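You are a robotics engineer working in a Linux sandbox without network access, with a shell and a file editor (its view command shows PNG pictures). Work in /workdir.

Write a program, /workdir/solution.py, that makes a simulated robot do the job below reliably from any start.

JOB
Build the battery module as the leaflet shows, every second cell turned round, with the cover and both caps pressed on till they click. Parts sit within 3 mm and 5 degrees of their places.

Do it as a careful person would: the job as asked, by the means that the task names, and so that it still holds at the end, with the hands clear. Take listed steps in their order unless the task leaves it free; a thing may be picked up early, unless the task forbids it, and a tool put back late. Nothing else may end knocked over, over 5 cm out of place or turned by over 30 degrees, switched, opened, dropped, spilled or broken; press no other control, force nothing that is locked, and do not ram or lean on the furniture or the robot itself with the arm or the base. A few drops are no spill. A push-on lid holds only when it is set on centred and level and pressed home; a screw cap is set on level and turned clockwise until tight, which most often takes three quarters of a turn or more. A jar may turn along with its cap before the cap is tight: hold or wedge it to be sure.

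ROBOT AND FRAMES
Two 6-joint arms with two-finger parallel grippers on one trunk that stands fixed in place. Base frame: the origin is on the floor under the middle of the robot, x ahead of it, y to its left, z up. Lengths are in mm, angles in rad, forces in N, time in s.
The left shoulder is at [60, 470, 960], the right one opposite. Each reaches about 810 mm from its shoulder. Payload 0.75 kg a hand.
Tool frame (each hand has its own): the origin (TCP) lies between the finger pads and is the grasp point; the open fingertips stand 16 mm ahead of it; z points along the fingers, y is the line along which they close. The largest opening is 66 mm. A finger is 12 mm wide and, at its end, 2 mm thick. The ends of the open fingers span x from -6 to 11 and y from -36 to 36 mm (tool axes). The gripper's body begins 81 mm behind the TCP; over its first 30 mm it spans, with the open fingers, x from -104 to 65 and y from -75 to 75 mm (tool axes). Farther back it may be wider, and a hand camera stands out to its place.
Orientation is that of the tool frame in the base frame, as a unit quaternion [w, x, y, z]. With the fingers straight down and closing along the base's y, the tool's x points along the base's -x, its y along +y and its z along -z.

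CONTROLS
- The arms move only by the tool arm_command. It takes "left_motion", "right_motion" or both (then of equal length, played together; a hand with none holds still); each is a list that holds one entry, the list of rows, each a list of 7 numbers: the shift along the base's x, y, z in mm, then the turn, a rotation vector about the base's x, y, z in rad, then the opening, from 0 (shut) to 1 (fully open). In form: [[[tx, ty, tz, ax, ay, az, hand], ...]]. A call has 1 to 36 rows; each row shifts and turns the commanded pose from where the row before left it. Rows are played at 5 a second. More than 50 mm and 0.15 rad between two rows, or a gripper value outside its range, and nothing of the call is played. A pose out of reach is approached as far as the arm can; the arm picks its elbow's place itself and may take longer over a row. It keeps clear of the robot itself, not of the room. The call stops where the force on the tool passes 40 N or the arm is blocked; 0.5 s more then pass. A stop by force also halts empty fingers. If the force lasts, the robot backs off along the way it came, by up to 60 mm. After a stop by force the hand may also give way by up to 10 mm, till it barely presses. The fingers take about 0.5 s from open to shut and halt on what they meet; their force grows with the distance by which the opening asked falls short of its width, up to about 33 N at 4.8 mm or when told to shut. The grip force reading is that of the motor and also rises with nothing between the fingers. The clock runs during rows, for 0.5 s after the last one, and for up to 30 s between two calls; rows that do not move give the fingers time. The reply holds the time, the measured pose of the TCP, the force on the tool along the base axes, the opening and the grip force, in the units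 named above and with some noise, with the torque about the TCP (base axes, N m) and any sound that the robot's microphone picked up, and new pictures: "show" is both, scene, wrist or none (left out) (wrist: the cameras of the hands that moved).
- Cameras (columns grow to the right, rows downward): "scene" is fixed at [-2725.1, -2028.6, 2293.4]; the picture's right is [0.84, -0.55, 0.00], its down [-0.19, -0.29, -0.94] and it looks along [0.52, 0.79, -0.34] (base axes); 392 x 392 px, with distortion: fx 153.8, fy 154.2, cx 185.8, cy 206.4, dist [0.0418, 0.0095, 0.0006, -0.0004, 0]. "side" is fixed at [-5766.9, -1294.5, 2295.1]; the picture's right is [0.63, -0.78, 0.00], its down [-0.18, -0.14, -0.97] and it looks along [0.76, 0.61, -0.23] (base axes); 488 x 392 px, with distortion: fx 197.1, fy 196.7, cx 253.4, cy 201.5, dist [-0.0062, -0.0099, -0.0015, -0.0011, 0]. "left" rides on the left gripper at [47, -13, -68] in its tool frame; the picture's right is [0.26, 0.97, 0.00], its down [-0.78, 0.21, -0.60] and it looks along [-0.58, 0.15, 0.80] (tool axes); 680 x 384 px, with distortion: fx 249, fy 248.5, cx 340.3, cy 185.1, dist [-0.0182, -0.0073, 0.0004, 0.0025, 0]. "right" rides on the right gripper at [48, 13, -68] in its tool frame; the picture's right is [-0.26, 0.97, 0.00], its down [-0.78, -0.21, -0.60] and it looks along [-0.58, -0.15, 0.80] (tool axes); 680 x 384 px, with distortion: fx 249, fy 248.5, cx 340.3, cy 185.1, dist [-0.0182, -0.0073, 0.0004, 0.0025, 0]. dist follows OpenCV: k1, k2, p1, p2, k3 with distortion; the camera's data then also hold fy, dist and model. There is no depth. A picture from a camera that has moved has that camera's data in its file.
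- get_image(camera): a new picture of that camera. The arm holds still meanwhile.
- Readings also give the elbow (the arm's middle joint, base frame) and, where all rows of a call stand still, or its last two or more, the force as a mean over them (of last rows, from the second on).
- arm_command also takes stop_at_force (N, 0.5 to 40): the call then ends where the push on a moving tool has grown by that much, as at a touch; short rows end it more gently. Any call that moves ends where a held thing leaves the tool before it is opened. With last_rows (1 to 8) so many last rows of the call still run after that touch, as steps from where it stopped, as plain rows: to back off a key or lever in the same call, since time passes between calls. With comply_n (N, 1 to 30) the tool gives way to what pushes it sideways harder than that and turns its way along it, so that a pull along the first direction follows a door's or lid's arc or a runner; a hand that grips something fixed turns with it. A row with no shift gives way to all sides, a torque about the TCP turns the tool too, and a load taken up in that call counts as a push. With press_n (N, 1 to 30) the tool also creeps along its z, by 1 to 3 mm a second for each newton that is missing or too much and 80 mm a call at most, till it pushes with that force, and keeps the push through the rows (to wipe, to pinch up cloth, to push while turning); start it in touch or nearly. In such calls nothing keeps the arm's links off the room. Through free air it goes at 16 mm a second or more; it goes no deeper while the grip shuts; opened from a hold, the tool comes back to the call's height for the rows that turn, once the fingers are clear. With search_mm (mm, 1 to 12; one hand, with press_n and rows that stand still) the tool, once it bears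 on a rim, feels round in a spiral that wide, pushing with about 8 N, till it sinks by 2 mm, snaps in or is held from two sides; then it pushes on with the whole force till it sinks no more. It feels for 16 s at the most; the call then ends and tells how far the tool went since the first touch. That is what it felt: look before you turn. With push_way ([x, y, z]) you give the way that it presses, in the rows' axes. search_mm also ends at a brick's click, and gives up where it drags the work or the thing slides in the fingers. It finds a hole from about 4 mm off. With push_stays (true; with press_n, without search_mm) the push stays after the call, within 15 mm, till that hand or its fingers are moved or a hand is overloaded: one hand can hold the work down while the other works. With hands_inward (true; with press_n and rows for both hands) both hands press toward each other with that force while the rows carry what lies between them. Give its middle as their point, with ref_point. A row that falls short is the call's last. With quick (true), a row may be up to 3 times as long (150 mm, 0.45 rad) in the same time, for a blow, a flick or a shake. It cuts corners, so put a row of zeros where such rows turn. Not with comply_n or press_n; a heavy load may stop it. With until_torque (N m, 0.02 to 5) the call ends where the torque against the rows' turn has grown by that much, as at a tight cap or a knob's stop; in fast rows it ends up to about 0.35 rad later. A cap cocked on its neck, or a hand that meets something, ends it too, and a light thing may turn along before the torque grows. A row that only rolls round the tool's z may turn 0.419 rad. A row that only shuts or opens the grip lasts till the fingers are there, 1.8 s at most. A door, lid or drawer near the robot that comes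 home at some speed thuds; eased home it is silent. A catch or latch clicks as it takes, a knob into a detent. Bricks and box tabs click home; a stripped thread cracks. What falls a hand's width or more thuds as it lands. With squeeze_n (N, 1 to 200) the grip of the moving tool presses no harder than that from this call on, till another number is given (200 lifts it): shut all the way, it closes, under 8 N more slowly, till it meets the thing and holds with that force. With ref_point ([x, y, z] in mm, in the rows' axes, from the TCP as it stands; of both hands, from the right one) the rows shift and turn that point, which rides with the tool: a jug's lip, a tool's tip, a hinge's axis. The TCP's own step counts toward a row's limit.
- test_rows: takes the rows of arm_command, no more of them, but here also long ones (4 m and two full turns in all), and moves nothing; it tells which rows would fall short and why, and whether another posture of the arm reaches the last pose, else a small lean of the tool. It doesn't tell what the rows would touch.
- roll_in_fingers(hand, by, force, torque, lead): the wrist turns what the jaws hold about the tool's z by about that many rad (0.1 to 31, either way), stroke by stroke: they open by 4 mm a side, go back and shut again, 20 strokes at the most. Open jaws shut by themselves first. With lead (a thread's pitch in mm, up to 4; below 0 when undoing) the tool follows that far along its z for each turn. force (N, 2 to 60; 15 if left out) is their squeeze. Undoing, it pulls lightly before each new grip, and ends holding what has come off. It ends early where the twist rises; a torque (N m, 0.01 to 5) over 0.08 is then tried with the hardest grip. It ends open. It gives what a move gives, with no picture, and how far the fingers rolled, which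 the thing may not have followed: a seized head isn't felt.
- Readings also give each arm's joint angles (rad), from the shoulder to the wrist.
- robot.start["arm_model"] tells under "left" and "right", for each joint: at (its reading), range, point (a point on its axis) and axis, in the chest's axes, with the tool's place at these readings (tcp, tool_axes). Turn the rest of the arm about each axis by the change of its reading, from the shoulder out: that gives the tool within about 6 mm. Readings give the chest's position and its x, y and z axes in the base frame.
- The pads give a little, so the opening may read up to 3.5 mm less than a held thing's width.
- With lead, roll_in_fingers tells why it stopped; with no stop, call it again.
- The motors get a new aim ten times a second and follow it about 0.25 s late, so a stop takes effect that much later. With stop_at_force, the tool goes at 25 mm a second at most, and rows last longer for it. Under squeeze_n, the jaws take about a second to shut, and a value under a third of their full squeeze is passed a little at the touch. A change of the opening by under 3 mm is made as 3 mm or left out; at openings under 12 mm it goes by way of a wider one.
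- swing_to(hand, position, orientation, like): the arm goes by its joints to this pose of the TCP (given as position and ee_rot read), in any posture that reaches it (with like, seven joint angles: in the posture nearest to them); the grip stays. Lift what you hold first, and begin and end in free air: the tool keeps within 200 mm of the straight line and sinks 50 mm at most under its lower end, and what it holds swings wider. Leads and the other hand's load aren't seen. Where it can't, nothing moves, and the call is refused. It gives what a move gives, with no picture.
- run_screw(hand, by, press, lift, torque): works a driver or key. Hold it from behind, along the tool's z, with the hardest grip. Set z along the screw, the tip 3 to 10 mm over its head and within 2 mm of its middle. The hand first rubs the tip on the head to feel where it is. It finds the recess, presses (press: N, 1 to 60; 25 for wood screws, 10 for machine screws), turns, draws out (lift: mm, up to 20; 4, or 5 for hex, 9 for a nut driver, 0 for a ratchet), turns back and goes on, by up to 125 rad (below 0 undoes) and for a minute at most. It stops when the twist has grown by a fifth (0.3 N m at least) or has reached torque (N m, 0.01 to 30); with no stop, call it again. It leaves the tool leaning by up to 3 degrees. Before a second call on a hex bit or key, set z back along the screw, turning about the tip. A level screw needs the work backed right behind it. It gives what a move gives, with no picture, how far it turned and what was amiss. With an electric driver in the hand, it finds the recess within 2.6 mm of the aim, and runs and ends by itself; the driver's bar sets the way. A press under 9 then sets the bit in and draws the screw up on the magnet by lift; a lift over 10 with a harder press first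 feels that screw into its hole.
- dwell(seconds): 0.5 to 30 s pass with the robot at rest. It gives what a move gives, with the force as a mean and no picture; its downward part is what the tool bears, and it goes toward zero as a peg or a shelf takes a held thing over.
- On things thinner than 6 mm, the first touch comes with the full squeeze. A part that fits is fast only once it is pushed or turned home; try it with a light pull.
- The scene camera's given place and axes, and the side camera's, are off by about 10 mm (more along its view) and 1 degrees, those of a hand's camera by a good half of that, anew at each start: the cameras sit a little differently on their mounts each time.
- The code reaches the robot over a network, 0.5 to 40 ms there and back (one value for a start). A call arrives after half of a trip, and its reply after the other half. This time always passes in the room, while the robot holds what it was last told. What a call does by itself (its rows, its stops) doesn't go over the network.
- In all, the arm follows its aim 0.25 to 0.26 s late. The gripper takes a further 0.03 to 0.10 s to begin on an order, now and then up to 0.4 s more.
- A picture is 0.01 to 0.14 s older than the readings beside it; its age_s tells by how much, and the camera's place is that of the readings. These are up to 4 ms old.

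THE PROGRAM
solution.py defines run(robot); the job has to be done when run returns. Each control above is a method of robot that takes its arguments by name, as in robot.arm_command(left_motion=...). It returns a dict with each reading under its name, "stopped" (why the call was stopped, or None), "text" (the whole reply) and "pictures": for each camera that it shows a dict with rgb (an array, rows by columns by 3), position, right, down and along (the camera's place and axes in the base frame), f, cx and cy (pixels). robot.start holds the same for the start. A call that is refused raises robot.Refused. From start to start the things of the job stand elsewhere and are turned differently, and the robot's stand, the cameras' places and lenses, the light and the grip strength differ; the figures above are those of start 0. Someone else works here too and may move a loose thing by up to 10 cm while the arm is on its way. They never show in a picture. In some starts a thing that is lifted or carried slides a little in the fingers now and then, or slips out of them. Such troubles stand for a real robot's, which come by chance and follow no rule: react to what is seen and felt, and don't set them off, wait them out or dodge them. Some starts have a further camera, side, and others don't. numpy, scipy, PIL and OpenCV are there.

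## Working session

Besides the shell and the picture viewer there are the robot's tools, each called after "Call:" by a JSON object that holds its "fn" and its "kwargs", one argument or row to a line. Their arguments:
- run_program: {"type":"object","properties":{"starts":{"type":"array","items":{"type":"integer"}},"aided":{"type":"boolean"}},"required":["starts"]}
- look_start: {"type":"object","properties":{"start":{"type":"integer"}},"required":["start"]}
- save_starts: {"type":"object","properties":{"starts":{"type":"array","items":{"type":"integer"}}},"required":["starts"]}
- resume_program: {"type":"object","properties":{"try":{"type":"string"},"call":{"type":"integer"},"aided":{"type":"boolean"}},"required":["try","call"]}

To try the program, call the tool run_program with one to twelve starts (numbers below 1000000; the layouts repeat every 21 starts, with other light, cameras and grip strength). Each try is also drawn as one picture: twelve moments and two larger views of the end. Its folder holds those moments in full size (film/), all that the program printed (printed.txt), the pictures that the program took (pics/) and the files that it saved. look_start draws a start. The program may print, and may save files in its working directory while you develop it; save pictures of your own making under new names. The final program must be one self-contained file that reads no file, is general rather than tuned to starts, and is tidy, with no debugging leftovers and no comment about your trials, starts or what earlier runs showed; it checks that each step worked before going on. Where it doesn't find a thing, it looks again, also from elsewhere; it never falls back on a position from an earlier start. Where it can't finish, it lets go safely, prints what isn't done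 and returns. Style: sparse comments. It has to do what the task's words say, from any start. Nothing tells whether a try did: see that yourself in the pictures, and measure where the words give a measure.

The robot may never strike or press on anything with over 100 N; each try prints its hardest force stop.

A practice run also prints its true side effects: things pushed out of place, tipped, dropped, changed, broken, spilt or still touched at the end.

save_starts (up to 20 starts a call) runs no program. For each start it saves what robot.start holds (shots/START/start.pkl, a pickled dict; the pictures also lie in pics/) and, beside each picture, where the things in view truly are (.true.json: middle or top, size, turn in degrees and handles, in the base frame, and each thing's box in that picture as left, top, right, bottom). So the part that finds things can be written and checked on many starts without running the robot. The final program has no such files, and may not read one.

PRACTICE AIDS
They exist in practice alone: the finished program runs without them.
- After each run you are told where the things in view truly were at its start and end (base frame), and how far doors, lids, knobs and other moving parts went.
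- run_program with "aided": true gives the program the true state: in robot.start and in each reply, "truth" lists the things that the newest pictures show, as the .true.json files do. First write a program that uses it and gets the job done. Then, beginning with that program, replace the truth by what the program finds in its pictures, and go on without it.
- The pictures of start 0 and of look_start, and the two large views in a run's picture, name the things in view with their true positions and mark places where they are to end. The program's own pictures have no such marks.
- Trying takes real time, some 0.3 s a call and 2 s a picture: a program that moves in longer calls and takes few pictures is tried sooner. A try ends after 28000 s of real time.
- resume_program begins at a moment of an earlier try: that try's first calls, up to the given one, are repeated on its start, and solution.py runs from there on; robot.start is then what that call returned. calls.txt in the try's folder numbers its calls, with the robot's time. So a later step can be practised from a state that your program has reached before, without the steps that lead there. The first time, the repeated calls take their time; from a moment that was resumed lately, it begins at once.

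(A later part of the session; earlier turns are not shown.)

```bash
cd /workdir; cat src/f_world.py
```

```text
# ---------------------------------------------------------------- what is where

Sighting = namedtuple("Sighting", "arm q thing pose information gradient")
ARM_SPREAD = np.array([5, 5, 5, 0.012, 0.012, 0.004, 0.015, 0.015, 0.015, 0.05, 0.05, 0.05,
                       0.7, 0.7, 0.7, 0.005, 0.005, 0.005])
ON_TABLE = np.array([300, 300, 0.1, 0.001, 0.001, 3])
TUMBLED = np.array([30, 30, 12, 0.3, 0.3, 0.3])
NEARBY = np.array([3, 3, 0.1, 0.001, 0.001, 0.05])
ROUGHLY = np.array([15, 15, 0.1, 0.001, 0.001, 0.5])
NOISE = np.diag(np.array([0.25, 0.25, 0.3, 0.003, 0.003, 0.002]) ** 2)
PLAY = np.diag(np.array([0.5, 0.5, 0.1, 0.001, 0.001, 0.005]) ** 2)
MAP_STEP = 5.0


class Thing:
    """A part at rest. Once it has moved, a new Thing stands for it."""

    def __init__(self, kind, pose, spread=ON_TABLE, loose=True):
        self.kind, self.shape, self.loose = kind, SHAPES[kind], loose
        self.pose = self.anchor = pose
        self.prior = np.diag(np.asarray(spread, float) ** -2.0)
        if loose:
            A = np.kron(np.eye(2), pose[:3, :3])
            self.prior = A.T @ self.prior @ A
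        self.index, self.seen, self.favour, self.stray = None, 0.0, 0.0, False
        self.start, self.spotted = None, 0.0  # its first fit, and from how far away its way of lying was told

    def upright(self):
        return self.pose[2, 2] > 0.98

    def on_mat(self):
        return underside(self.shape, self.pose) < 9

    def middle(self):
        return apply(self.pose, self.shape.middle)


def trial(view, kind, pose, spread, others):
    """A part that may lie about here, and its fit to the picture."""
    limits = np.linalg.inv(Thing(kind, pose, np.minimum(spread, TUMBLED / 2) + NOISE.diagonal() ** 0.5).prior)
    close = norm(pose[:3, 3] - view.pose[:3, 3]) < 200
    reaches = (24, 12, 6, 3, 3) if kind not in SMALL else (12, 6, 3, 3) if close else (6, 3, 3)
    fit = view.fit(SHAPES[kind], inv(view.pose) @ pose, limits, others, reaches)
    thing = Thing(kind, view.pose @ fit.pose if fit and spread is TUMBLED else pose, spread)
    if fit:
        thing.start, thing.spotted = fit.pose, norm(apply(fit.pose, thing.shape.middle))
    return thing, fit


def way_of_lying(view, cap, others):
    """The cap at this spot, lying in the way that its shading suggests."""
    shape, options = cap.shape, [(9.0, cap)]
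    x, y, _ = apply(view.pose @ cap.start, shape.middle)
    window = view.window(shape, cap.start, 12)
    for rest in [UPRIGHT] + FALLS[cap.kind]:
        for yaw in np.arange(8 if rest.degrees == 90 else 1) * np.pi / 4:
            other, fit = trial(view, cap.kind, planar(x, y, 0, yaw) @ rest_pose(cap.kind, rest), ON_TABLE, others)
            if fit and fit.match > 0.5:
                options.append((view.unlikeness([(shape, fit.pose)] + others, *window) - fit.match / 2, other))
    return min(options, key=lambda option: option[0])[1]


class World:
    def __init__(self, arms):
        self.arms, self.things, self.past, self.sightings = arms, [], [], []
        self.covariance = np.diag(np.tile(ARM_SPREAD, len(arms)) ** 2)
        self.settled = 0
        self.grid = np.stack(np.meshgrid(*(np.arange(*AREA[:, k], MAP_STEP) for k in (0, 1)), indexing="ij"), -1)
        self.mat = np.zeros(self.grid.shape[:2])
        self.table, self.boards, self.lost, self.fallen = None, [], {}, set()

    def add(self, thing):
        thing.index = len(self.covariance)
        self.covariance = np.pad(self.covariance, (0, 6))
        self.covariance[-6:, -6:] = np.linalg.inv(thing.prior)
        self.things.append(thing)
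        return thing

    def remove(self, thing):
        if thing in self.things:
            self.things.remove(thing)
            self.past.append(thing)

    def renew(self, thing):
        self.remove(thing)
        own = slice(thing.index, thing.index + 6)
        fresh = Thing(thing.kind, thing.pose, loose=thing.loose)
        fresh.prior, fresh.seen, fresh.favour = np.linalg.inv(self.covariance[own, own] + PLAY), thing.seen, thing.favour
        return self.add(fresh)

    def all(self, kind):
        return [thing for thing in self.things if thing.kind == kind]

    def lacking(self):
        """The kinds of which a part has not been found."""
        have = [t.kind for t in self.things] + [arm.held.kind for arm in self.arms if arm.held]
        if "stand" not in have and "separator" not in have:
            return [k for k in KINDS if have.count(k) < KINDS[k][0] and k not in ("stand", "separator")]
        return [k for k in KINDS if have.count(k) < KINDS[k][0] and k != "rack"]

    def linearise(self, arm, q, pose):
        """A pose as the camera has it, and how that changes with the arm's errors."""
        tool, base = arm.pose(q), arm.base()
        J = np.c_[adjoint(base), arm.jacobian(q, np.zeros(3)), adjoint(tool)]
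        first = 18 * self.arms.index(arm)
        return inv(tool @ arm.mount) @ pose, -adjoint(inv(pose)) @ J, np.arange(first, first + 18)

    def adjust(self, rounds):
        """Bundle adjustment of the arms' errors and the things' poses."""
        things = self.things + self.past
        for _ in range(rounds):
            H, g = np.zeros_like(self.covariance), np.zeros(len(self.covariance))
            for i, arm in enumerate(self.arms):
                own = np.arange(18 * i, 18 * i + 18)
                H[own, own], g[own] = ARM_SPREAD ** -2.0, -arm.errors * ARM_SPREAD ** -2.0
            for thing in things:
                own = slice(thing.index, thing.index + 6)
                H[own, own], g[own] = thing.prior, thing.prior @ log(inv(thing.pose) @ thing.anchor)
            for i, s in enumerate(self.sightings):
                pose, J, columns = self.linearise(s.arm, s.q, s.thing.pose)
                J, columns = np.c_[J, np.eye(6)], np.r_[columns, s.thing.index + np.arange(6)]
                r = log(inv(pose) @ s.pose) + s.gradient
                w = 1 / (1 + r @ s.information @ r / 30) if i < self.settled else 1
                H[np.ix_(columns, columns)] += w * J.T @ s.information @ J
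                g[columns] += w * J.T @ s.information @ r
            self.covariance, self.settled = np.linalg.inv(H), len(self.sightings)
            step = self.covariance @ g
            for i, arm in enumerate(self.arms):
                arm.errors = arm.errors + step[18 * i:18 * i + 18]
            for thing in things:
                thing.pose = thing.pose @ exp(step[thing.index:thing.index + 6])

    def scene(self, arm, view, without=None):
        items = [(t.shape, inv(view.pose) @ t.pose) for t in self.things if t is not without]
        return items + ([(arm.held.shape, inv(arm.mount) @ arm.held.pose)] if arm.held else [])

    def measure(self, arm, view, thing, start=None):
        """Fits a thing to the picture and keeps the sighting if it is good."""
        expected, J, columns = self.linearise(arm, view.q, thing.pose)
        J, columns = np.c_[J, np.eye(6)], np.r_[columns, thing.index + np.arange(6)]
        spread = 2 * J @ self.covariance[np.ix_(columns, columns)] @ J.T + 4 * NOISE
        doubt = np.sqrt(np.trace(spread[:3, :3])) * view.focal[0] / norm(apply(expected, thing.shape.middle))
        reaches = (7, 3, 3) if start is not None else (5, 3) if doubt < 2 else (10, 5, 3) if doubt < 6 else (24, 12, 6, 3)
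        others = self.scene(arm, view, thing)
        fit = view.fit(thing.shape, expected, spread, others, reaches, start)
        if fit is None or fit.match < 0.55 or fit.hits < 12:
            return False
        shown, alike, _ = view.agreement([(thing.shape, fit.pose)] + others)
        if thing.kind == "separator" and not thing.loose:  # only its thin top shows
            thing.stray |= view.stray(fit.pose, others) > 25
            alike += 0.4 * (fit.match > 0.75)
        if shown < 0.15 * thing.loose or alike < 0.6:
            return False
        H = fit.information / 2
        soft = np.linalg.solve(np.eye(6) + H @ NOISE, H)
        offset = np.linalg.solve(H + 1e-3 * np.linalg.inv(spread), fit.gradient / 2)
        self.sightings.append(Sighting(arm, view.q, thing, fit.pose, (soft + soft.T) / 2, offset))
        thing.seen += fit.match * min(shown, 0.8)
        if thing.kind in ("cell", "cover"):
            thing.favour += view.favour([(thing.shape, fit.pose)] + others)
        view.measured.add(thing)
        return True

    def observe(self, arm, view, kinds=KINDS):
        """Checks the known things against a picture, and searches it for those that are lacking."""
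        view.pose = arm.pose(view.q) @ arm.mount
        gone = []
        for thing in sorted(self.things, key=lambda t: -norm(t.shape.high - t.shape.low)):
            items = [(thing.shape, inv(view.pose) @ thing.pose)] + self.scene(arm, view, thing)
            shown, alike, bare = view.agreement(items)
            if shown < (0.2 if thing.loose else 0.02) or norm(items[0][1][:3, 3]) > 620 or thing in view.measured:
                continue
            before = self.covariance[18 * self.arms.index(arm) + 11, 18 * self.arms.index(arm) + 11]
            if self.measure(arm, view, thing):
                if before > 0.01 ** 2:
                    self.adjust(2)
                    view.pose = arm.pose(view.q) @ arm.mount
            elif shown > 0.45 and (bare > 0.3 or thing.seen < 0.6) and thing.loose:
                gone.append(thing)
        for thing in gone:
            self.remove(thing)
            self.lost[thing.kind] = thing.middle()[:2]
        if self.settled < len(self.sightings):
            self.adjust(2)
        view.pose = arm.pose(view.q) @ arm.mount
        for kind in self.lacking():
            if kind in kinds:
                self.discover(arm, view, kind)
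        for thing in [t for t in view.measured if t.loose and norm(t.middle() - view.pose[:3, 3]) < 0.7 * t.spotted]:
            self.things.remove(thing)
            count = len(self.things)
            self.discover(arm, view, thing.kind)
            (self.past if len(self.things) > count else self.things).append(thing)
        for thing in [t for t in self.things if t.loose and t.favour < -8]:
            self.remove(thing)
            self.measure(arm, view, self.add(Thing(thing.kind, thing.pose @ HALF_TURN, NEARBY)))

    def take_stock(self, views):
        """Searches the pictures for the large parts first, since bits of them can pass for small ones."""
        for kinds in (("case", "rack", "cover", "cell"), KINDS):
            for arm, view in views:
                self.observe(arm, view, kinds)
        for arm, view in views:
            self.map(arm, view)
        self.chart()

    def unexplained(self, arm, view, by_colour=False):
        """The pixels that no known thing covers, or also those where it has another colour."""
        _, index, faces = view.draw(self.scene(arm, view), (0, 0), view.size, 1)
        covered = (index > 0) & (SUITS[faces[index, 1].astype(int), view.hues] > 0.3 if by_colour else True)
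        return view.free & (cv2.dilate(np.uint8(covered), np.ones((3, 3), np.uint8)) == 0)

    def tumbled(self, arm, view, kind, free):
        """Parts in any pose, each fitted both as lying on the table and as leaning, with how well they fit."""
        shape, others, found = SHAPES[kind], self.scene(arm, view), []
        for rest in [UPRIGHT] + FALLS.get(kind, []):
            for _, pose in search(view, free, kind, rest)[:3]:
                for spread in [ON_TABLE] * (rest.height is None) + [TUMBLED] * (kind not in SMALL):
                    thing, fit = trial(view, kind, pose, spread, others)
                    if fit and fit.hits >= 20 and underside(shape, view.pose @ fit.pose) > -6:
                        shown, alike, _ = view.agreement([(shape, fit.pose)] + others)
                        found.append((fit.match * min(alike + 0.1, 1) * min(shown + 0.6, 1) + 0.1 - 0.06 * (spread is TUMBLED), thing))
        if not shape.turns:
            found = [(merit, way_of_lying(view, thing, others)) for merit, thing in found if merit > 0.74 and all(
                merit >= other or norm(thing.middle() - rival.middle()) > 20 for other, rival in found)]
        return found

    def discover(self, arm, view, kind):
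        free = self.unexplained(arm, view, kind in self.fallen)
        found = [(2, Thing(kind, stand.pose @ T)) for stand in self.all("stand") for T in RACK if kind == "separator"]
        if kind in self.fallen:
            found += self.tumbled(arm, view, kind, free)
        else:
            found += [(quality, Thing(kind, pose, loose=kind != "case")) for quality, pose in search(view, free, kind)]
        for quality, thing in sorted(found, key=lambda f: -f[0]):
            if quality < 0.74 or kind not in self.lacking():
                return
            parts, pose = [thing], thing.pose
            if kind in SMALL and not on_mat(view, free, SHAPES[kind], pose):
                continue
            if kind == "rack":
                parts = [Thing("stand", pose)] + [Thing("separator", pose @ T) for T in RACK]
                fit = view.fit(SHAPES[kind], inv(view.pose) @ pose, np.diag([10, 10, 5, 0.03, 0.03, 0.1]) ** 2,
                               self.scene(arm, view), (10, 5, 3))
                if fit is None or fit.match < 0.6:
                    continue
                for part in parts:
                    part.start = fit.pose @ inv(pose) @ part.pose
            if any(norm((t.middle() - p.middle())[:2]) < 22 for t in self.things for p in parts if t.kind != "stand"):
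                continue
            for part in parts:
                self.add(part)
            if sum(self.measure(arm, view, p, inv(view.pose) @ p.pose if p.start is None else p.start) for p in parts) > len(parts) / 2:
                self.adjust(2)
                view.pose = arm.pose(view.q) @ arm.mount
            else:
                del self.things[-len(parts):], self.sightings[self.settled:]
                self.covariance = self.covariance[:parts[0].index, :parts[0].index]

    def map(self, arm, view):
        """Tallies where the bare mat shows, and tells where it does from close by."""
        P = apply(inv(view.pose), np.dstack([self.grid, np.full(self.mat.shape, TABLE)]))
        u = np.rint(view.pixel(P)).astype(int)
        inside = (P[..., 2] > 40) & (norm(P) < 750) & ((u >= 0) & (u < view.size)).all(-1)
        x, y = u[inside].T
        tally = np.zeros(self.mat.shape)
        tally[inside] = self.unexplained(arm, view)[y, x] * np.where(view.hues[y, x] == GREEN, 1, -0.5)
        self.mat += tally
        return (tally > 0) & (norm(P) < 480)

    def on_table(self, points):
        return self.table[tuple(np.clip((points - AREA[0]) // MAP_STEP, 0, np.array(self.table.shape) - 1).astype(int).T)]

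    def chart(self):
        """Finds the table's outline, and takes what else stands on it for a board that leans back."""
        outline = np.zeros(self.mat.shape, np.uint8)
        cv2.fillConvexPoly(outline, cv2.convexHull(cv2.findNonZero(cv2.erode(np.uint8(self.mat >= 1), np.ones((3, 3))))), 1)
        self.table = outline > 0
        other = cv2.morphologyEx(np.uint8((self.mat < -0.9) & self.table), cv2.MORPH_OPEN, np.ones((7, 25), np.uint8))
        count, labels = cv2.connectedComponents(other)
        self.boards = []
        for label in range(1, count):
            columns = np.flatnonzero((labels == label).any(0))
            x, y = self.grid[(labels == label)[:, columns].argmax(0), columns].T
            inner = slice(len(x) // 6, len(x) - len(x) // 6)
            slope, foot = np.polyfit(y[inner] - y.mean(), x[inner], 1)
            if np.ptp(y) > 250 and abs(slope) < 0.6 and foot > 450:
                pose = planar(foot - 5, y.mean(), TABLE, -np.arctan(slope)) @ frame(R=turn(1, 0.4))
                self.boards.append((pose, np.array([[(0, 200), (-np.ptp(y) / 2, np.ptp(y) / 2), (0, 310)]])))
                self.table &= labels != label
```

```bash
cd /workdir; cat dev/shim.py; cat dev/data.py; cat dev/ovs.py; ls runs/041_start129 | head; ls runs/041_start129/ck | tail -20; grep -n "does not show" runs/041_start*/log.txt | cut -c1-150
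```

```text
"""dev harness: logs calls, pickles checkpoints, saves overlays"""
import sys,pickle,time,os,re,glob,traceback,copy
os.environ.setdefault('OPENBLAS_NUM_THREADS','1')
sys.path.insert(0,'/workdir');sys.path.insert(0,'/workdir/dev')
import main
from main import *
from data import overlay,tpose,KIND
from PIL import Image
cv2.setNumThreads(1)
np.set_printoptions(precision=2,suppress=True,linewidth=220)
class Spy:
    def __init__(s,robot,n=0):
        s.r=robot;s.start=robot.start;s.n=n;s.Refused=robot.Refused;s.last=robot.start;s.newest=robot.start.get('truth')
    def __getattr__(s,k):
        f=getattr(s.r,k)
        def g(**kw):
            s.n+=1;r=f(**kw)
            if 'clock' in r: s.last=r
            t=r.get('text','')
            odd=[l for l in t.split('\n') if not re.match(r'(clock|left|right|chest|head|pictures|truth|stops so far|$)',l)]
            if odd or r.get('stopped'): dbg('  #',k,' | '.join(odd)[:170])
            with open('trace.pkl','ab') as fh: pickle.dump((s.n,k,kw,{a:b for a,b in r.items() if a not in('pictures','truth')},TRACE.pop('aims',None)),fh)
            if 'truth' in r and r.get('pictures'): s.newest=r['truth']
            return r
        return g
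S=None;LOG=None;TRACE={}
main.TRACE=TRACE
def fmt(x):
    if isinstance(x,np.ndarray) and x.shape==(6,): return '[%.1f %.1f %.1f | %.1f %.1f %.1f]'%(*x[:3],*np.degrees(x[3:]))
    if isinstance(x,np.ndarray): return '('+' '.join('%.1f'%v for v in x.ravel())+')'
    if isinstance(x,float): return '%.2f'%x
    if isinstance(x,tuple): return ' '.join(map(fmt,x))
    return str(x)
def dbg(*a):
    LOG.write(f"{S.n} "+' '.join(map(fmt,a))+'\n');LOG.flush()
def snap(view,items,tag):
    if os.environ.get('NOSNAP'): return
    os.makedirs('ov',exist_ok=True)
    Image.fromarray(np.hstack([np.uint8(view.image)[::-1,::-1],overlay(view,items)])).save(f'ov/{S.n:04d}_{tag}.jpg',quality=88)
    name={id(v):k for k,v in SHAPES.items()}
    pickle.dump(dict(picture=view.picture,free=np.packbits(view.free),pose=view.pose,items=[(name.get(id(s)),T) for s,T in items],truth=getattr(S,'newest',None)),open(f'ov/{S.n:04d}_{tag}.pkl','wb'))
def checkpoint(job,tag):
    keep=[(a,a.robot) for a in job.arms]
    for a in job.arms: a.robot=None
    os.makedirs('ck',exist_ok=True)
    pickle.dump((S.n,job),open(f"ck/{S.n:04d}_{S.last['clock']:.1f}.pkl",'wb'))
    for a,r in keep: a.robot=r
    dbg('==',tag,'t=%.0f cpu=%.0f %dMB'%(S.last['clock'],time.process_time(),__import__('resource').getrusage(0).ru_maxrss>>10))
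_vi=View.__init__
def _init(s,p): _vi(s,p);s.picture=p
View.__init__=_init
def true(step):
    """true pose of the step's part relative to its place"""
    tr=[tpose(t) for t in getattr(S,'newest',None) or [] if t['name'] in KIND]
    case=[T for k,T in tr if k=='case'];mine=[T for k,T in tr if k==step.kind]
    if not case or not mine: return '-'
    G=planar(*case[0][:3,3])@step.pose;T=min(mine,key=lambda T:norm((T-G)[:3,3]))
    return 'true',(T-G)[:3,3]
main.dbg,main.snap,main.checkpoint,main.true=dbg,snap,checkpoint,true
def begin(robot):
    global S,LOG
    LOG=open('log.txt','w');S=Spy(robot)
    if robot.start['clock']>1:
        st=os.getcwd().split('_start')[-1].split('_')[0]
        c=sorted(glob.glob(f"/workdir/runs/*_start{st}/ck/*_{robot.start['clock']:.1f}.pkl"))
        assert c,('no checkpoint',robot.start['clock'])
        S.n,job=pickle.load(open(c[0],'rb'))
        for a in job.arms:
            a.robot=S
            a.__dict__.pop('weight',None);a.__dict__.setdefault('strength',STRENGTH)
            if a.held: a.held.shape=SHAPES[a.held.kind];a.held.weight=WEIGHT.get(a.held.kind,0.)
        job.__dict__.setdefault('eyes',[]);job.world.__dict__.setdefault('fallen',set())
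        for a in job.arms: a.held and a.held.__dict__.setdefault('setbacks',0)
        for t in job.world.things: t.__dict__.setdefault('stray',False);t.__dict__.setdefault('spotted',0);t.__dict__.setdefault('start',None)
        fresh={s.name:s for s in leaflet_steps()}
        for s in job.steps: fresh[s.name].__dict__.update({k:v for k,v in s.__dict__.items() if k in KEEP})
        job.steps=list(fresh.values())
        for t in job.world.things: t.shape=SHAPES[t.kind];t.loose&=t.kind!='case'
        return job,S,True
    return Job(S),S,False
KEEP=('thing','done')
import sys,pickle,time,os; sys.path.insert(0,'/workdir'); sys.path.insert(0,'/workdir/dev')
import numpy as np
np.set_printoptions(precision=2,suppress=True,linewidth=200)
from main import *
from PIL import Image
KIND={'module case':'case','slim prismatic cell':'cell','push-on link':'link','red terminal cap':'red cap','black terminal cap':'black cap','module cover':'cover','cell separator':'separator','separator stand':'stand'}
def tpose(t):
    k=KIND[t['name']];return k,planar(t['centre'][0],t['centre'][1],t['foot_top_z'][0],np.radians(t['yaw']+(0 if k=='link' else 90)))
def overlay(v,items,sc=1,roi=None):
    im=cv2.resize(np.uint8(v.image),None,fx=sc,fy=sc,interpolation=cv2.INTER_CUBIC)
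    d,i,f=v.draw(items,np.zeros(2,int),v.size,sc);k=(f[:,0]*100+f[:,1]+np.round(f[:,2:]@[1.3,2.1,3.7])*1000)[i]
    im[(np.diff(k,axis=0,append=k[-1:])!=0)|(np.diff(k,axis=1,append=k[:,-1:])!=0)]=(255,0,255)
    im=im[::-1,::-1]
    if roi: im=im[roi[1]*sc:roi[3]*sc,roi[0]*sc:roi[2]*sc]
    return np.ascontiguousarray(im)
def montage(ims,cols,path='/tmp/m.png'):
    ims=list(ims)+[ims[0]*0]*(-len(ims)%cols)
    Image.fromarray(np.vstack([np.hstack(ims[i:i+cols]) for i in range(0,len(ims),cols)])).save(path)
import json,glob
def picture(path):
    d=json.load(open(path[:-4]+'.json'));d['rgb']=np.array(Image.open(path).convert('RGB'));return d
def ck(pattern):
    import main
    return pickle.load(open(sorted(glob.glob('/workdir/runs/'+pattern))[-1],'rb'))[1]
def view_of(job,path):
    arm=job.arms['right' in path.split('/')[-1]];v=View(picture(path));v.free&=v.outside_fingers(arm.mount,66)
    v.q=inverse(shifted(v.read@inv(arm.told_mount),-SHOULDER[arm.side]));v.pose=arm.pose(v.q)@arm.mount;return arm,v
def trace(run):
    import pickle
    out=[]
    with open(f'/workdir/runs/{run}/trace.pkl','rb') as f:
        while True:
            try: out.append(pickle.load(f))
            except EOFError: return out
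def qread(r,side):
    from main import SIGN,frame,Rotation,chain,SHOULDER,rotvec
    import numpy as np
    q=np.array(r[side+'_joint angles'])[[0,1,3,4,5,6]]*SIGN[side]
    w,x,y,z=r[side+'_ee_rot'];R=Rotation.from_quat([x,y,z,w]).as_matrix();T,axes,points=chain(q)
    J=np.vstack([np.cross(axes,T[:3,3]-points).T/160,axes.T]);e=np.r_[(np.array(r[side+'_position'])-SHOULDER[side]-T[:3,3])/160,rotvec(R@T[:3,:3].T)]
    return q+np.linalg.solve(J.T@J+np.eye(6),J.T@e)
import sys;sys.path.insert(0,'/workdir/dev')
from data import *
tiles=[]
for spec in sys.argv[1:]:
    run,n=spec.split(':');f=sorted(glob.glob(f'/workdir/runs/*{run}/ov/{int(n.split("_")[0]):04d}_{n.split("_")[1] if "_" in n else ""}*.jpg'))[-1]
    im=np.array(Image.open(f));im=im[:,im.shape[1]//2:];im=np.ascontiguousarray(im[:,100:580]);im=cv2.resize(im,(340,272),interpolation=cv2.INTER_AREA);cv2.putText(im,spec[-9:],(3,12),0,.45,(255,255,255),1);tiles.append(im)
tiles+=[tiles[0]*0]*(-len(tiles)%3)
Image.fromarray(np.vstack([np.hstack(tiles[i:i+3]) for i in range(0,len(tiles),3)])).save('/tmp/m.png')
calls.txt
ck
film
film.png
log.txt
ov
pics
printed.txt
solution.py
trace.pkl
0486_1447.3.pkl
0493_1468.2.pkl
0494_1476.8.pkl
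0498_1484.7.pkl
0507_1513.5.pkl
0508_1520.3.pkl
0582_1727.5.pkl
0597_1762.1.pkl
0609_1797.6.pkl
0613_1810.7.pkl
0620_1831.7.pkl
0621_1840.9.pkl
0625_1849.6.pkl
0628_1866.9.pkl
0637_1901.2.pkl
0640_1919.3.pkl
0644_1927.1.pkl
0652_1954.5.pkl
0653_1960.7.pkl
0659_1972.1.pkl
runs/041_start126/log.txt:100:172 TROUBLE the cell does not show clearly
runs/041_start126/log.txt:103:177 TROUBLE the cell does not show clearly
runs/041_start126/log.txt:124:214 TROUBLE the cell does not show clearly
runs/041_start127/log.txt:263:496 TROUBLE the black cap does not show clearly
runs/041_start127/log.txt:266:501 TROUBLE the black cap does not show clearly
runs/041_start129/log.txt:215:394 TROUBLE the cover does not show clearly
runs/041_start129/log.txt:223:408 TROUBLE the cover does not show clearly
runs/041_start129/log.txt:226:412 TROUBLE the cover does not show clearly
runs/041_start129/log.txt:267:486 TROUBLE the black cap does not show clearly
runs/041_start132/log.txt:107:191 TROUBLE the cell does not show clearly
runs/041_start132/log.txt:110:195 TROUBLE the cell does not show clearly
runs/041_start132/log.txt:117:206 TROUBLE the cell does not show clearly
runs/041_start132/log.txt:120:210 TROUBLE the cell does not show clearly
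runs/041_start132/log.txt:123:215 TROUBLE the cell does not show clearly
runs/041_start132/log.txt:126:219 TROUBLE the cell does not show clearly
runs/041_start132/log.txt:129:223 TROUBLE the cell does not show clearly
runs/041_start133/log.txt:150:275 TROUBLE the separator does not show clearly
runs/041_start133/log.txt:153:283 TROUBLE the separator does not show clearly
runs/041_start133/log.txt:156:289 TROUBLE the separator does not show clearly
runs/041_start133/log.txt:159:294 TROUBLE the separator does not show clearly
runs/041_start133/log.txt:162:298 TROUBLE the separator does not show clearly
runs/041_start133/log.txt:165:302 TROUBLE the separator does not show clearly
runs/041_start133/log.txt:168:310 TROUBLE the separator does not show clearly
runs/041_start133/log.txt:171:317 TROUBLE the separator does not show clearly
runs/041_start133/log.txt:174:321 TROUBLE the separator does not show clearly
runs/041_start133/log.txt:177:325 TROUBLE the separator does not show clearly
runs/041_start133/log.txt:180:329 TROUBLE the separator does not show clearly
runs/041_start133/log.txt:183:336 TROUBLE the separator does not show clearly
runs/041_start133/log.txt:186:344 TROUBLE the separator does not show clearly
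runs/041_start133/log.txt:189:349 TROUBLE the separator does not show clearly
runs/041_start133/log.txt:192:353 TROUBLE the separator does not show clearly
runs/041_start133/log.txt:320:545 TROUBLE the red cap does not show clearly
```

```bash
cd /workdir; cat src/c_vision.py
```

```text
# ---------------------------------------------------------------- pictures

GREEN, BLUE, RED, ORANGE, YELLOW, DARK, GREY, WHITE = range(8)
SUITS = np.zeros((len(PAINTS), 8))
for paints, hues in (("mat", {GREEN: 1}), ("blue", {BLUE: 1}), ("red", {RED: 1}), ("yellow", {YELLOW: 1}),
                     ("wood orange copper", {ORANGE: 1}), ("black ring hole", {DARK: 1, GREY: 0.4}),
                     ("white", {WHITE: 1, GREY: 0.5}), ("vent steel case floor", {GREY: 1, WHITE: 0.7, DARK: 0.6}),
                     ("cover handle", {GREY: 1, DARK: 0.9}), ("pit", dict.fromkeys(range(8), 0.8))):
    SUITS[np.ix_([PAINTS.index(paint) for paint in paints.split()], list(hues))] = list(hues.values())


def classify(image, free):
    hue, saturation, value = cv2.split(cv2.cvtColor(image / 255, cv2.COLOR_RGB2HSV))
    tinted = saturation * value > 0.055
    mat = tinted & (hue > 120) & (hue < 178) & (saturation > 0.28)
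    level = np.median(value[mat & free]) if (mat & free).sum() > 1500 else 0.53
    strong = tinted & (saturation > np.where(value > 0.85, 0.28, 0.4))
    return np.uint8(np.select(
        [mat, strong & (hue > 190) & (hue < 240), strong & ((hue < 13) | (hue > 335)), strong & (hue < 39),
         strong & (hue < 72), value < 0.58 * level, value < min(1.35 * level, 0.88)], range(7), WHITE))


def sample(image, u):
    u = u.astype(np.float32)
    return cv2.remap(image, u[..., 0], u[..., 1], cv2.INTER_LINEAR, borderMode=cv2.BORDER_REPLICATE)


def detail(image, mask, blur):
    """What is left of an image when its local mean within the mask is taken off."""
    total, count = (cv2.GaussianBlur(np.float32(a), (0, 0), blur) for a in (image * mask, mask))
    return image - total / np.maximum(count, 1e-3)


class Lens:
    def __init__(self, fx, fy, cx, cy, width, height):
        self.focal, self.centre, self.size = np.array([fx, fy]), np.array([cx, cy]), np.array([width, height])

    def pixel(self, P):
        return self.focal * P[..., :2] / np.maximum(P[..., 2:], 5) + self.centre

    def ray(self, u):
        return np.concatenate([(u - self.centre) / self.focal, np.ones(u.shape[:-1] + (1,))], -1)

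    def shift(self, P, n):
        """Pixels that the points P move along n for a small shift and turn in the camera frame."""
        a = n * self.focal / P[:, 2:]
        a = np.c_[a, -(a * P[:, :2]).sum(1) / P[:, 2]]
        return np.c_[a, np.cross(P, a)]

    def window(self, shape, T, pad):
        P = apply(T, shape.vertices)
        u = self.pixel(P)
        low = np.clip(np.floor(u.min(0)) - pad, 0, self.size).astype(int)
        high = np.clip(np.ceil(u.max(0)) + pad, 0, self.size).astype(int)
        return (low, high) if (high - low).min() > 12 and P[:, 2].max() > 20 else None

    def outside_fingers(self, mount, width):
        covered = np.zeros(self.size[::-1], np.uint8)
        blade = np.vstack([FINGER.reshape(-1, 3), (20, 5, -40)])
        for s, P in itertools.product((1, -1), (blade, KNUCKLE)):
            u = self.pixel(apply(inv(mount), (P + (0, width / 2, 0)) * (1, s, 1)))
            cv2.fillConvexPoly(covered, cv2.convexHull(np.rint(u).astype(np.int32)), 1)
        return cv2.dilate(covered, np.ones((5, 5), np.uint8)) == 0

    def draw(self, items, low, high, fine=2):
        """Draws (shape, pose in the camera frame) pairs: inverse depth, a face per pixel, and the faces."""
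        us, vs = (np.float32(a - 0.5 + (np.arange((b - a) * fine) + 0.5) / fine) for a, b in zip(low, high))
        depth, index = np.zeros((len(vs), len(us)), np.float32), np.zeros((len(vs), len(us)), np.int16)
        faces = [(-1, 0, 0.0, 0.0, 0.0)]
        for owner, (shape, T) in enumerate(items):
            V, N = apply(T, shape.vertices), shape.normals @ T[:3, :3].T
            U = self.pixel(V)
            if (U.max(0) < low).any() or (U.min(0) > high).any():
                continue
            offset = (N * V[shape.cuts[:-1]]).sum(1)
            for i in np.flatnonzero(offset < -1e-3):
                P, u = V[shape.cuts[i]:shape.cuts[i + 1]], U[shape.cuts[i]:shape.cuts[i + 1]]
                if P[:, 2].min() < 8:
                    u = self.pixel(cut_near(P, 8))
                    if len(u) < 3:
                        continue
                (a0, b0), (a1, b1) = u.min(0), u.max(0)
                (a0, a1), (b0, b1) = us.searchsorted((a0, a1)), vs.searchsorted((b0, b1))
                if a0 >= a1 or b0 >= b1:
                    continue
                X, Y, e = us[a0:a1], vs[b0:b1, None], np.concatenate([u[1:], u[:1]]) - u
                cross = u[:, 0] + (Y - u[:, 1]) * (e[:, 0] / np.where(e[:, 1] == 0, 1, e[:, 1]))
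                left = np.where(e[:, 1] > 1e-9, cross, -np.inf).max(1, keepdims=True)
                right = np.where(e[:, 1] < -1e-9, cross, np.inf).min(1, keepdims=True)
                n = N[i] / offset[i]
                z = (np.float32((X - self.centre[0]) * n[0] / self.focal[0])
                     + np.float32((Y - self.centre[1]) * n[1] / self.focal[1] + n[2]))
                front = (X >= left) & (X < right) & (z > depth[b0:b1, a0:a1])
                np.copyto(depth[b0:b1, a0:a1], z, where=front)
                index[b0:b1, a0:a1][front] = len(faces)
                faces.append((owner, shape.paints[i], *N[i]))
        return depth, index, np.array(faces)


def cut_near(P, near):
    kept = []
    for a, b in zip(P, np.roll(P, -1, 0)):
        if a[2] >= near:
            kept.append(a)
        if (a[2] >= near) != (b[2] >= near):
            kept.append(a + (b - a) * (near - a[2]) / (b[2] - a[2]))
    return np.reshape(kept, (-1, 3))


class View(Lens):
    """A hand camera's picture with the distortion taken out."""

    def __init__(self, picture):
        super().__init__(picture["f"], picture["fy"], picture["cx"], picture["cy"], *picture["rgb"].shape[1::-1])
        K = np.array([[self.focal[0], 0, self.centre[0]], [0, self.focal[1], self.centre[1]], [0, 0, 1]])
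        x, y = cv2.initUndistortRectifyMap(K, np.array(picture["dist"], float), None, K, self.size.tolist(), cv2.CV_32FC1)
        self.image = cv2.remap(np.float32(picture["rgb"]), x, y, cv2.INTER_CUBIC, borderMode=cv2.BORDER_REPLICATE)
        self.image = np.clip(self.image, 0, 255)
        self.free = (x > 1) & (x < self.size[0] - 2) & (y > 1) & (y < self.size[1] - 2)
        U, _, V = np.linalg.svd(np.array([picture["right"], picture["down"], picture["along"]]).T)
        self.read = frame(picture["position"], U @ V)
        self.smooth = {blur: cv2.GaussianBlur(self.image, (0, 0), blur) for blur in (0.6, 1.1)}
        self.hues, self.pose, self.measured = classify(self.smooth[0.6], self.free), None, set()

    def agreement(self, items):
        """Shares of the first item: in plain view, coloured as drawn, and showing the bare mat."""
        shape, T = items[0]
        window = self.window(shape, T, 0)
        if window is None:
            return 0.0, 0.0, 0.0
        low, high = window
        _, index, faces = self.draw(items, low, high, 1)
        area = np.s_[low[1]:high[1], low[0]:high[0]]
        own = (faces[index, 0] == 0) & self.free[area]
        if own.sum() < 40:
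            return 0.0, 0.0, 0.0
        whole = cv2.contourArea(cv2.convexHull(np.float32(self.pixel(apply(T, shape.vertices)))))
        hues, core = self.hues[area][own], cv2.erode(np.uint8(own), np.ones((5, 5), np.uint8))[own]
        bare = core @ (1.0 * (hues == GREEN)) / (core.sum() + 30.0)
        return own.sum() / whole, SUITS[faces[index[own], 1].astype(int), hues].mean(), bare

    def favour(self, items):
        """By how many pixels the first item suits the picture better as it is than turned round."""
        (shape, T), suits = items[0], []
        low, high = self.window(shape, T, 6)
        area = np.s_[low[1]:high[1], low[0]:high[0]]
        for pose in (T, T @ HALF_TURN):
            _, index, faces = self.draw([(shape, pose)] + items[1:], low, high, 1)
            suits.append(SUITS[faces[index, 1].astype(int), self.hues[area]] * (faces[index, 0] == 0))
        return (suits[0] - suits[1])[self.free[area]].sum()

    def unlikeness(self, items, low, high):
        """How badly the first item's outline, shading and hollows explain this window of the picture."""
        (shape, T), area = items[0], np.s_[low[1]:high[1], low[0]:high[0]]
        depth, index, faces = self.draw(items, low, high)
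        own, normals, z = faces[index, 0] == 0, faces[index, 2:], 1 / np.maximum(depth, 1e-3)
        hollow = np.clip(detail(z, own, 5 * self.focal[0] / T[2, 3]), 0, 2)
        layers = np.dstack([own, normals, np.maximum(normals @ self.pose[2, :3], 0), hollow]) * own[..., None]
        layers = cv2.GaussianBlur(cv2.resize(np.float32(layers), (high - low).tolist(), interpolation=cv2.INTER_AREA), (0, 0), 0.8)
        free = self.free[area] & (cv2.dilate(np.uint8(faces[index[::2, ::2], 0] > 0), np.ones((3, 3))) == 0)
        coloured, core = SUITS[shape.paints[0], self.hues[area]] > 0.3, free & (layers[..., 0] > 0.99)
        if core.sum() < 30:
            return 3.0
        shown = detail(np.log(self.smooth[0.6][area][..., 0] + 5), core, 2.5)[core]
        drawn = np.transpose([detail(layer, core, 2.5)[core] for layer in cv2.split(layers)[1:]])
        left = shown - drawn @ np.linalg.lstsq(drawn, shown, rcond=1e-3)[0]
        return left.var() / (shown.var() + 1e-9) + (np.abs(layers[..., 0] - coloured) > 0.75)[free].sum() / (coloured[free].sum() + 1)

    def misfit(self, T, others):
        """How many pixels speak against a separator at this pose."""
        _, index, faces = self.draw([(SHAPES["separator"], T)] + others, (0, 0), self.size, 1)
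        shown, drawn = np.uint8(self.hues == YELLOW), np.uint8(faces[index, 1] == PAINTS.index("yellow"))
        own, near = (faces[index, 0] == 0) & self.free, np.ones((7, 7), np.uint8)
        return (own > cv2.dilate(shown, near)).sum() + (shown > cv2.dilate(drawn, near)).sum()

    def stray(self, T, others):
        """The area, in square mm, of the yellow that shows over a seated separator and should not."""
        region = np.zeros(self.free.shape, np.uint8)
        cv2.fillConvexPoly(region, cv2.convexHull(np.int32(self.pixel(apply(T, corners(-65, 65, -2, 2, 70, 125))))), 1)
        _, index, faces = self.draw([(SHAPES["separator"], T)] + others, (0, 0), self.size, 1)
        drawn = cv2.dilate(np.uint8(faces[index, 1] == PAINTS.index("yellow")), np.ones((5, 5), np.uint8))
        return ((self.hues == YELLOW) & self.free & (region > drawn)).sum() * (norm(apply(T, 85 * UP)) / self.focal[0]) ** 2

    def edges(self, items, reach):
        """Points on the drawn edges of the first item, and shifts along their normals that suit the picture."""
        window = self.window(*items[0], 12)
        if window is None:
            return None
        low, high = window
        depth, index, faces = self.draw(items, low, high)
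        area, paints = np.s_[low[1]:high[1], low[0]:high[0]], faces[:, 1].astype(int)
        shade = 0.72 + 0.28 * np.clip(faces[:, 2:] @ self.pose[2, :3], -0.5, 1)
        face = index[::2, ::2]
        pure = cv2.morphologyEx(face, cv2.MORPH_GRADIENT, np.ones((3, 3))) == 0
        pure &= self.free[area] & (SUITS[paints[face], self.hues[area]] > 0.45)
        colours = 3 * np.c_[np.array(list(PAINT.values()))[paints] * shade[:, None], np.ones(len(faces))]
        np.add.at(colours, face[pure], np.c_[self.image[area][pure], np.ones(pure.sum())])
        colours = np.float32(colours / colours[:, 3:] - (0, 0, 0, 1))
        colours[0] = 0, 0, 0, 1
        drawn = cv2.resize(colours.take(index, 0), (high - low).tolist(), interpolation=cv2.INTER_AREA)
        beside = cv2.erode(np.float32((drawn[..., 3] > 0.99) & self.free[area]), np.ones((min(reach, 12) + 3,) * 2))[..., None]
        ground = cv2.blur(np.dstack([self.image[area] * beside, beside]), (25, 25)) + 0.01 * np.float32([*PAINT["mat"], 1])
        drawn = drawn[..., :3] + drawn[..., 3:] * ground[..., :3] / ground[..., 3:]
        blur, step = (0.6, 0.5) if reach < 8 else (1.1, 1.0)
        drawn = cv2.GaussianBlur(drawn, (0, 0), blur + 0.4)
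        gx, gy = (cv2.Sobel(drawn, cv2.CV_32F, *d, scale=1 / 8) for d in ((1, 0), (0, 1)))
        xx, yy, xy = (cv2.blur((a * b).sum(2), (3, 3)) for a, b in ((gx, gx), (gy, gy), (gx, gy)))
        g = np.sqrt((gx * gx + gy * gy).sum(2)) * (np.hypot(xx - yy, 2 * xy) > 0.8 * (xx + yy))
        g *= cv2.erode(np.uint8(self.free[area]), np.ones((7, 7), np.uint8))
        g[:4] = g[-4:] = g[:, :4] = g[:, -4:] = 0
        y, x = np.nonzero(g > 5)
        angle = np.arctan2(2 * xy[y, x], xx[y, x] - yy[y, x]) / 2
        n = np.c_[np.cos(angle), np.sin(angle)]
        dx, dy = np.rint(n).astype(int).T
        keep = (g[y, x] >= g[y + dy, x + dx]) & (g[y, x] > g[y - dy, x - dx])
        keep &= np.where(np.abs(n[:, 0]) > np.abs(n[:, 1]), y, x) % (2 if (high - low).prod() < 1e4 else 3) == 0
        u = np.c_[x, y].astype(float)
        a, b = (tuple(np.rint(2 * u + 0.5 + s * 2.2 * n).astype(int).T[::-1]) for s in (1, -1))
        keep &= faces[np.where(depth[a] > depth[b], index[a], index[b]), 0] == 0
        if keep.sum() < 6:
            return None
        z = np.maximum(depth[a], depth[b])
        z = np.where(np.abs(depth[a] - depth[b]) < 0.02 * z, (depth[a] + depth[b]) / 2, z)
        u, n, z = u[keep], n[keep], z[keep]

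        def slopes(image, at, count):
            along = at[:, None] + (np.arange(-count, count + 2) - 0.5)[:, None] * step * n[:, None]
            return np.diff(sum(sample(image, along + k * n[:, None, ::-1] * (1, -1)) for k in (-1, 0, 1)) / 3, axis=1)

        span = int(reach / step)
        A = slopes(drawn, u, 5)
        B = np.lib.stride_tricks.sliding_window_view(slopes(self.smooth[blur], u + low, 5 + span), 11, axis=1)
        aa, bb = (A * A).sum((1, 2))[:, None], np.einsum("nsck,nsck->ns", B, B)
        c = np.einsum("nkc,nsck->ns", A, B) / np.sqrt(aa * (bb + 0.06 * aa + 8 * step))
        before, mid, after = c[:, :-2], c[:, 1:-1], c[:, 2:]
        quality = np.where((mid > before) & (mid >= after) & (mid > 0.45), mid, 0)
        fraction = np.clip(0.5 * (before - after) / np.minimum(before - 2 * mid + after, -1e-6), -0.5, 0.5)
        top = np.argsort(-quality, axis=1)[:, :4]
        shifts = np.take_along_axis((np.arange(1 - span, span) + fraction) * step, top, 1)
        weight = np.clip(np.sqrt(aa[:, 0] / step) / 25, 0.2, 1)
        return self.shift(self.ray(u + low) / z[:, None], n), shifts, np.take_along_axis(quality, top, 1), weight

    def fit(self, shape, expected, spread, others, reaches, start=None):
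        """Fits a pose (camera frame) to the edges; spread is the covariance of the expected one, in its own frame."""
        prior, T = np.linalg.inv(spread), expected if start is None else start
        for reach in reaches:
            found = self.edges([(shape, T)] + others, reach)
            if found is None:
                return None
            J, shifts, quality, weight = found
            J, pull, x = J @ adjoint(T), prior @ log(inv(T) @ expected), np.zeros(6)
            for sigma in np.geomspace(0.7 * reach, max(0.6, reach / 8), 8):
                p = quality ** 2 * np.exp(-((shifts - (J @ x)[:, None]) / sigma) ** 2 / 2)
                total = p.sum(1)
                w = weight * total / (total + 0.15) * quality.max(1) / max(sigma, 1) ** 2
                H, g = J.T @ (J * w[:, None]), J.T @ (w * (p * shifts).sum(1) / np.maximum(total, 1e-12))
                x = np.linalg.solve(H + prior, g + pull)
            T = T @ exp(x)
        hits = ((np.abs(shifts - (J @ x)[:, None]) < 1.2) & (quality > 0.6)).any(1)
        return Fit(T, H, g - H @ x, np.average(hits, weights=weight), hits.sum())

    def find_mount(self, mount, width):
        """Where the camera sits on the hand, from the outline of the open fingers, and how well that fits."""
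        P, D = [], []
        for s in (1, -1):
            for (a, b), t in zip(FINGER, (np.linspace(0.04, 0.7, 16), np.linspace(0.25, 0.75, 5), np.linspace(0.3, 0.95, 16))):
                P.append((a + (b - a) * t[:, None] + (0, width / 2, 0)) * (1, s, 1))
                D.append(np.tile((b - a) * (s, 1, s) * 1e-3, (len(t), 1)))
        P, D, bright = np.vstack(P), np.vstack(D), self.smooth[0.6].max(2)

        def outline(x):
            T = inv(mount @ exp(x))
            u = self.pixel(apply(T, P))
            t = self.pixel(apply(T, P + D)) - u
            return apply(T, P), u, t[:, ::-1] * (1, -1) / norm(t)[:, None]

        C, u, n = outline(np.zeros(6))
        grid = np.mgrid[-13:14, -13:14, -22:23:2].reshape(3, -1).T
        score = []
        for part in np.array_split(grid, 16):
            U = self.pixel(C - part[:, None])
            score.append(np.clip(np.log((sample(bright, U + 3 * n) + 10) / (sample(bright, U - 3 * n) + 10)), -0.1, 0.6).mean(1))
        x = np.r_[grid[np.concatenate(score).argmax()], 0.0, 0.0, 0.0]
        prior = np.diag(np.array([4, 4, 6, 0.009, 0.009, 0.009]) ** -2.0)
        for reach in (8, 5, 3, 3, 3):
            C, u, n = outline(x)
            s = np.arange(-reach, reach + 0.1, 0.5)
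            d = np.diff(sample(bright, u[:, None] + s[:, None] * n[:, None]), axis=1)
            k = d[:, 1:-1].argmax(1) + 1
            before, mid, after = (d[np.arange(len(k)), k + i] for i in (-1, 0, 1))
            r = s[k] + 0.25 + 0.5 * np.clip(0.5 * (before - after) / np.minimum(before - 2 * mid + after, -1e-6), -0.5, 0.5)
            J, dx = -self.shift(C, n), np.zeros(6)
            seen = (mid > 4) & (u[:, 0] > 3) & (u < self.size - 4).all(1)
            for sigma in (reach / 2, reach / 4, 0.5):
                w = 4 * seen / (1 + ((r - J @ dx) / sigma) ** 2)
                dx = np.linalg.solve(J.T @ (J * w[:, None]) + prior, J.T @ (w * r) - prior @ x)
            x += dx
        return mount @ exp(x), ((np.abs(r - J @ dx) < 0.8) & seen).mean()


Fit = namedtuple("Fit", "pose information gradient match hits")
```

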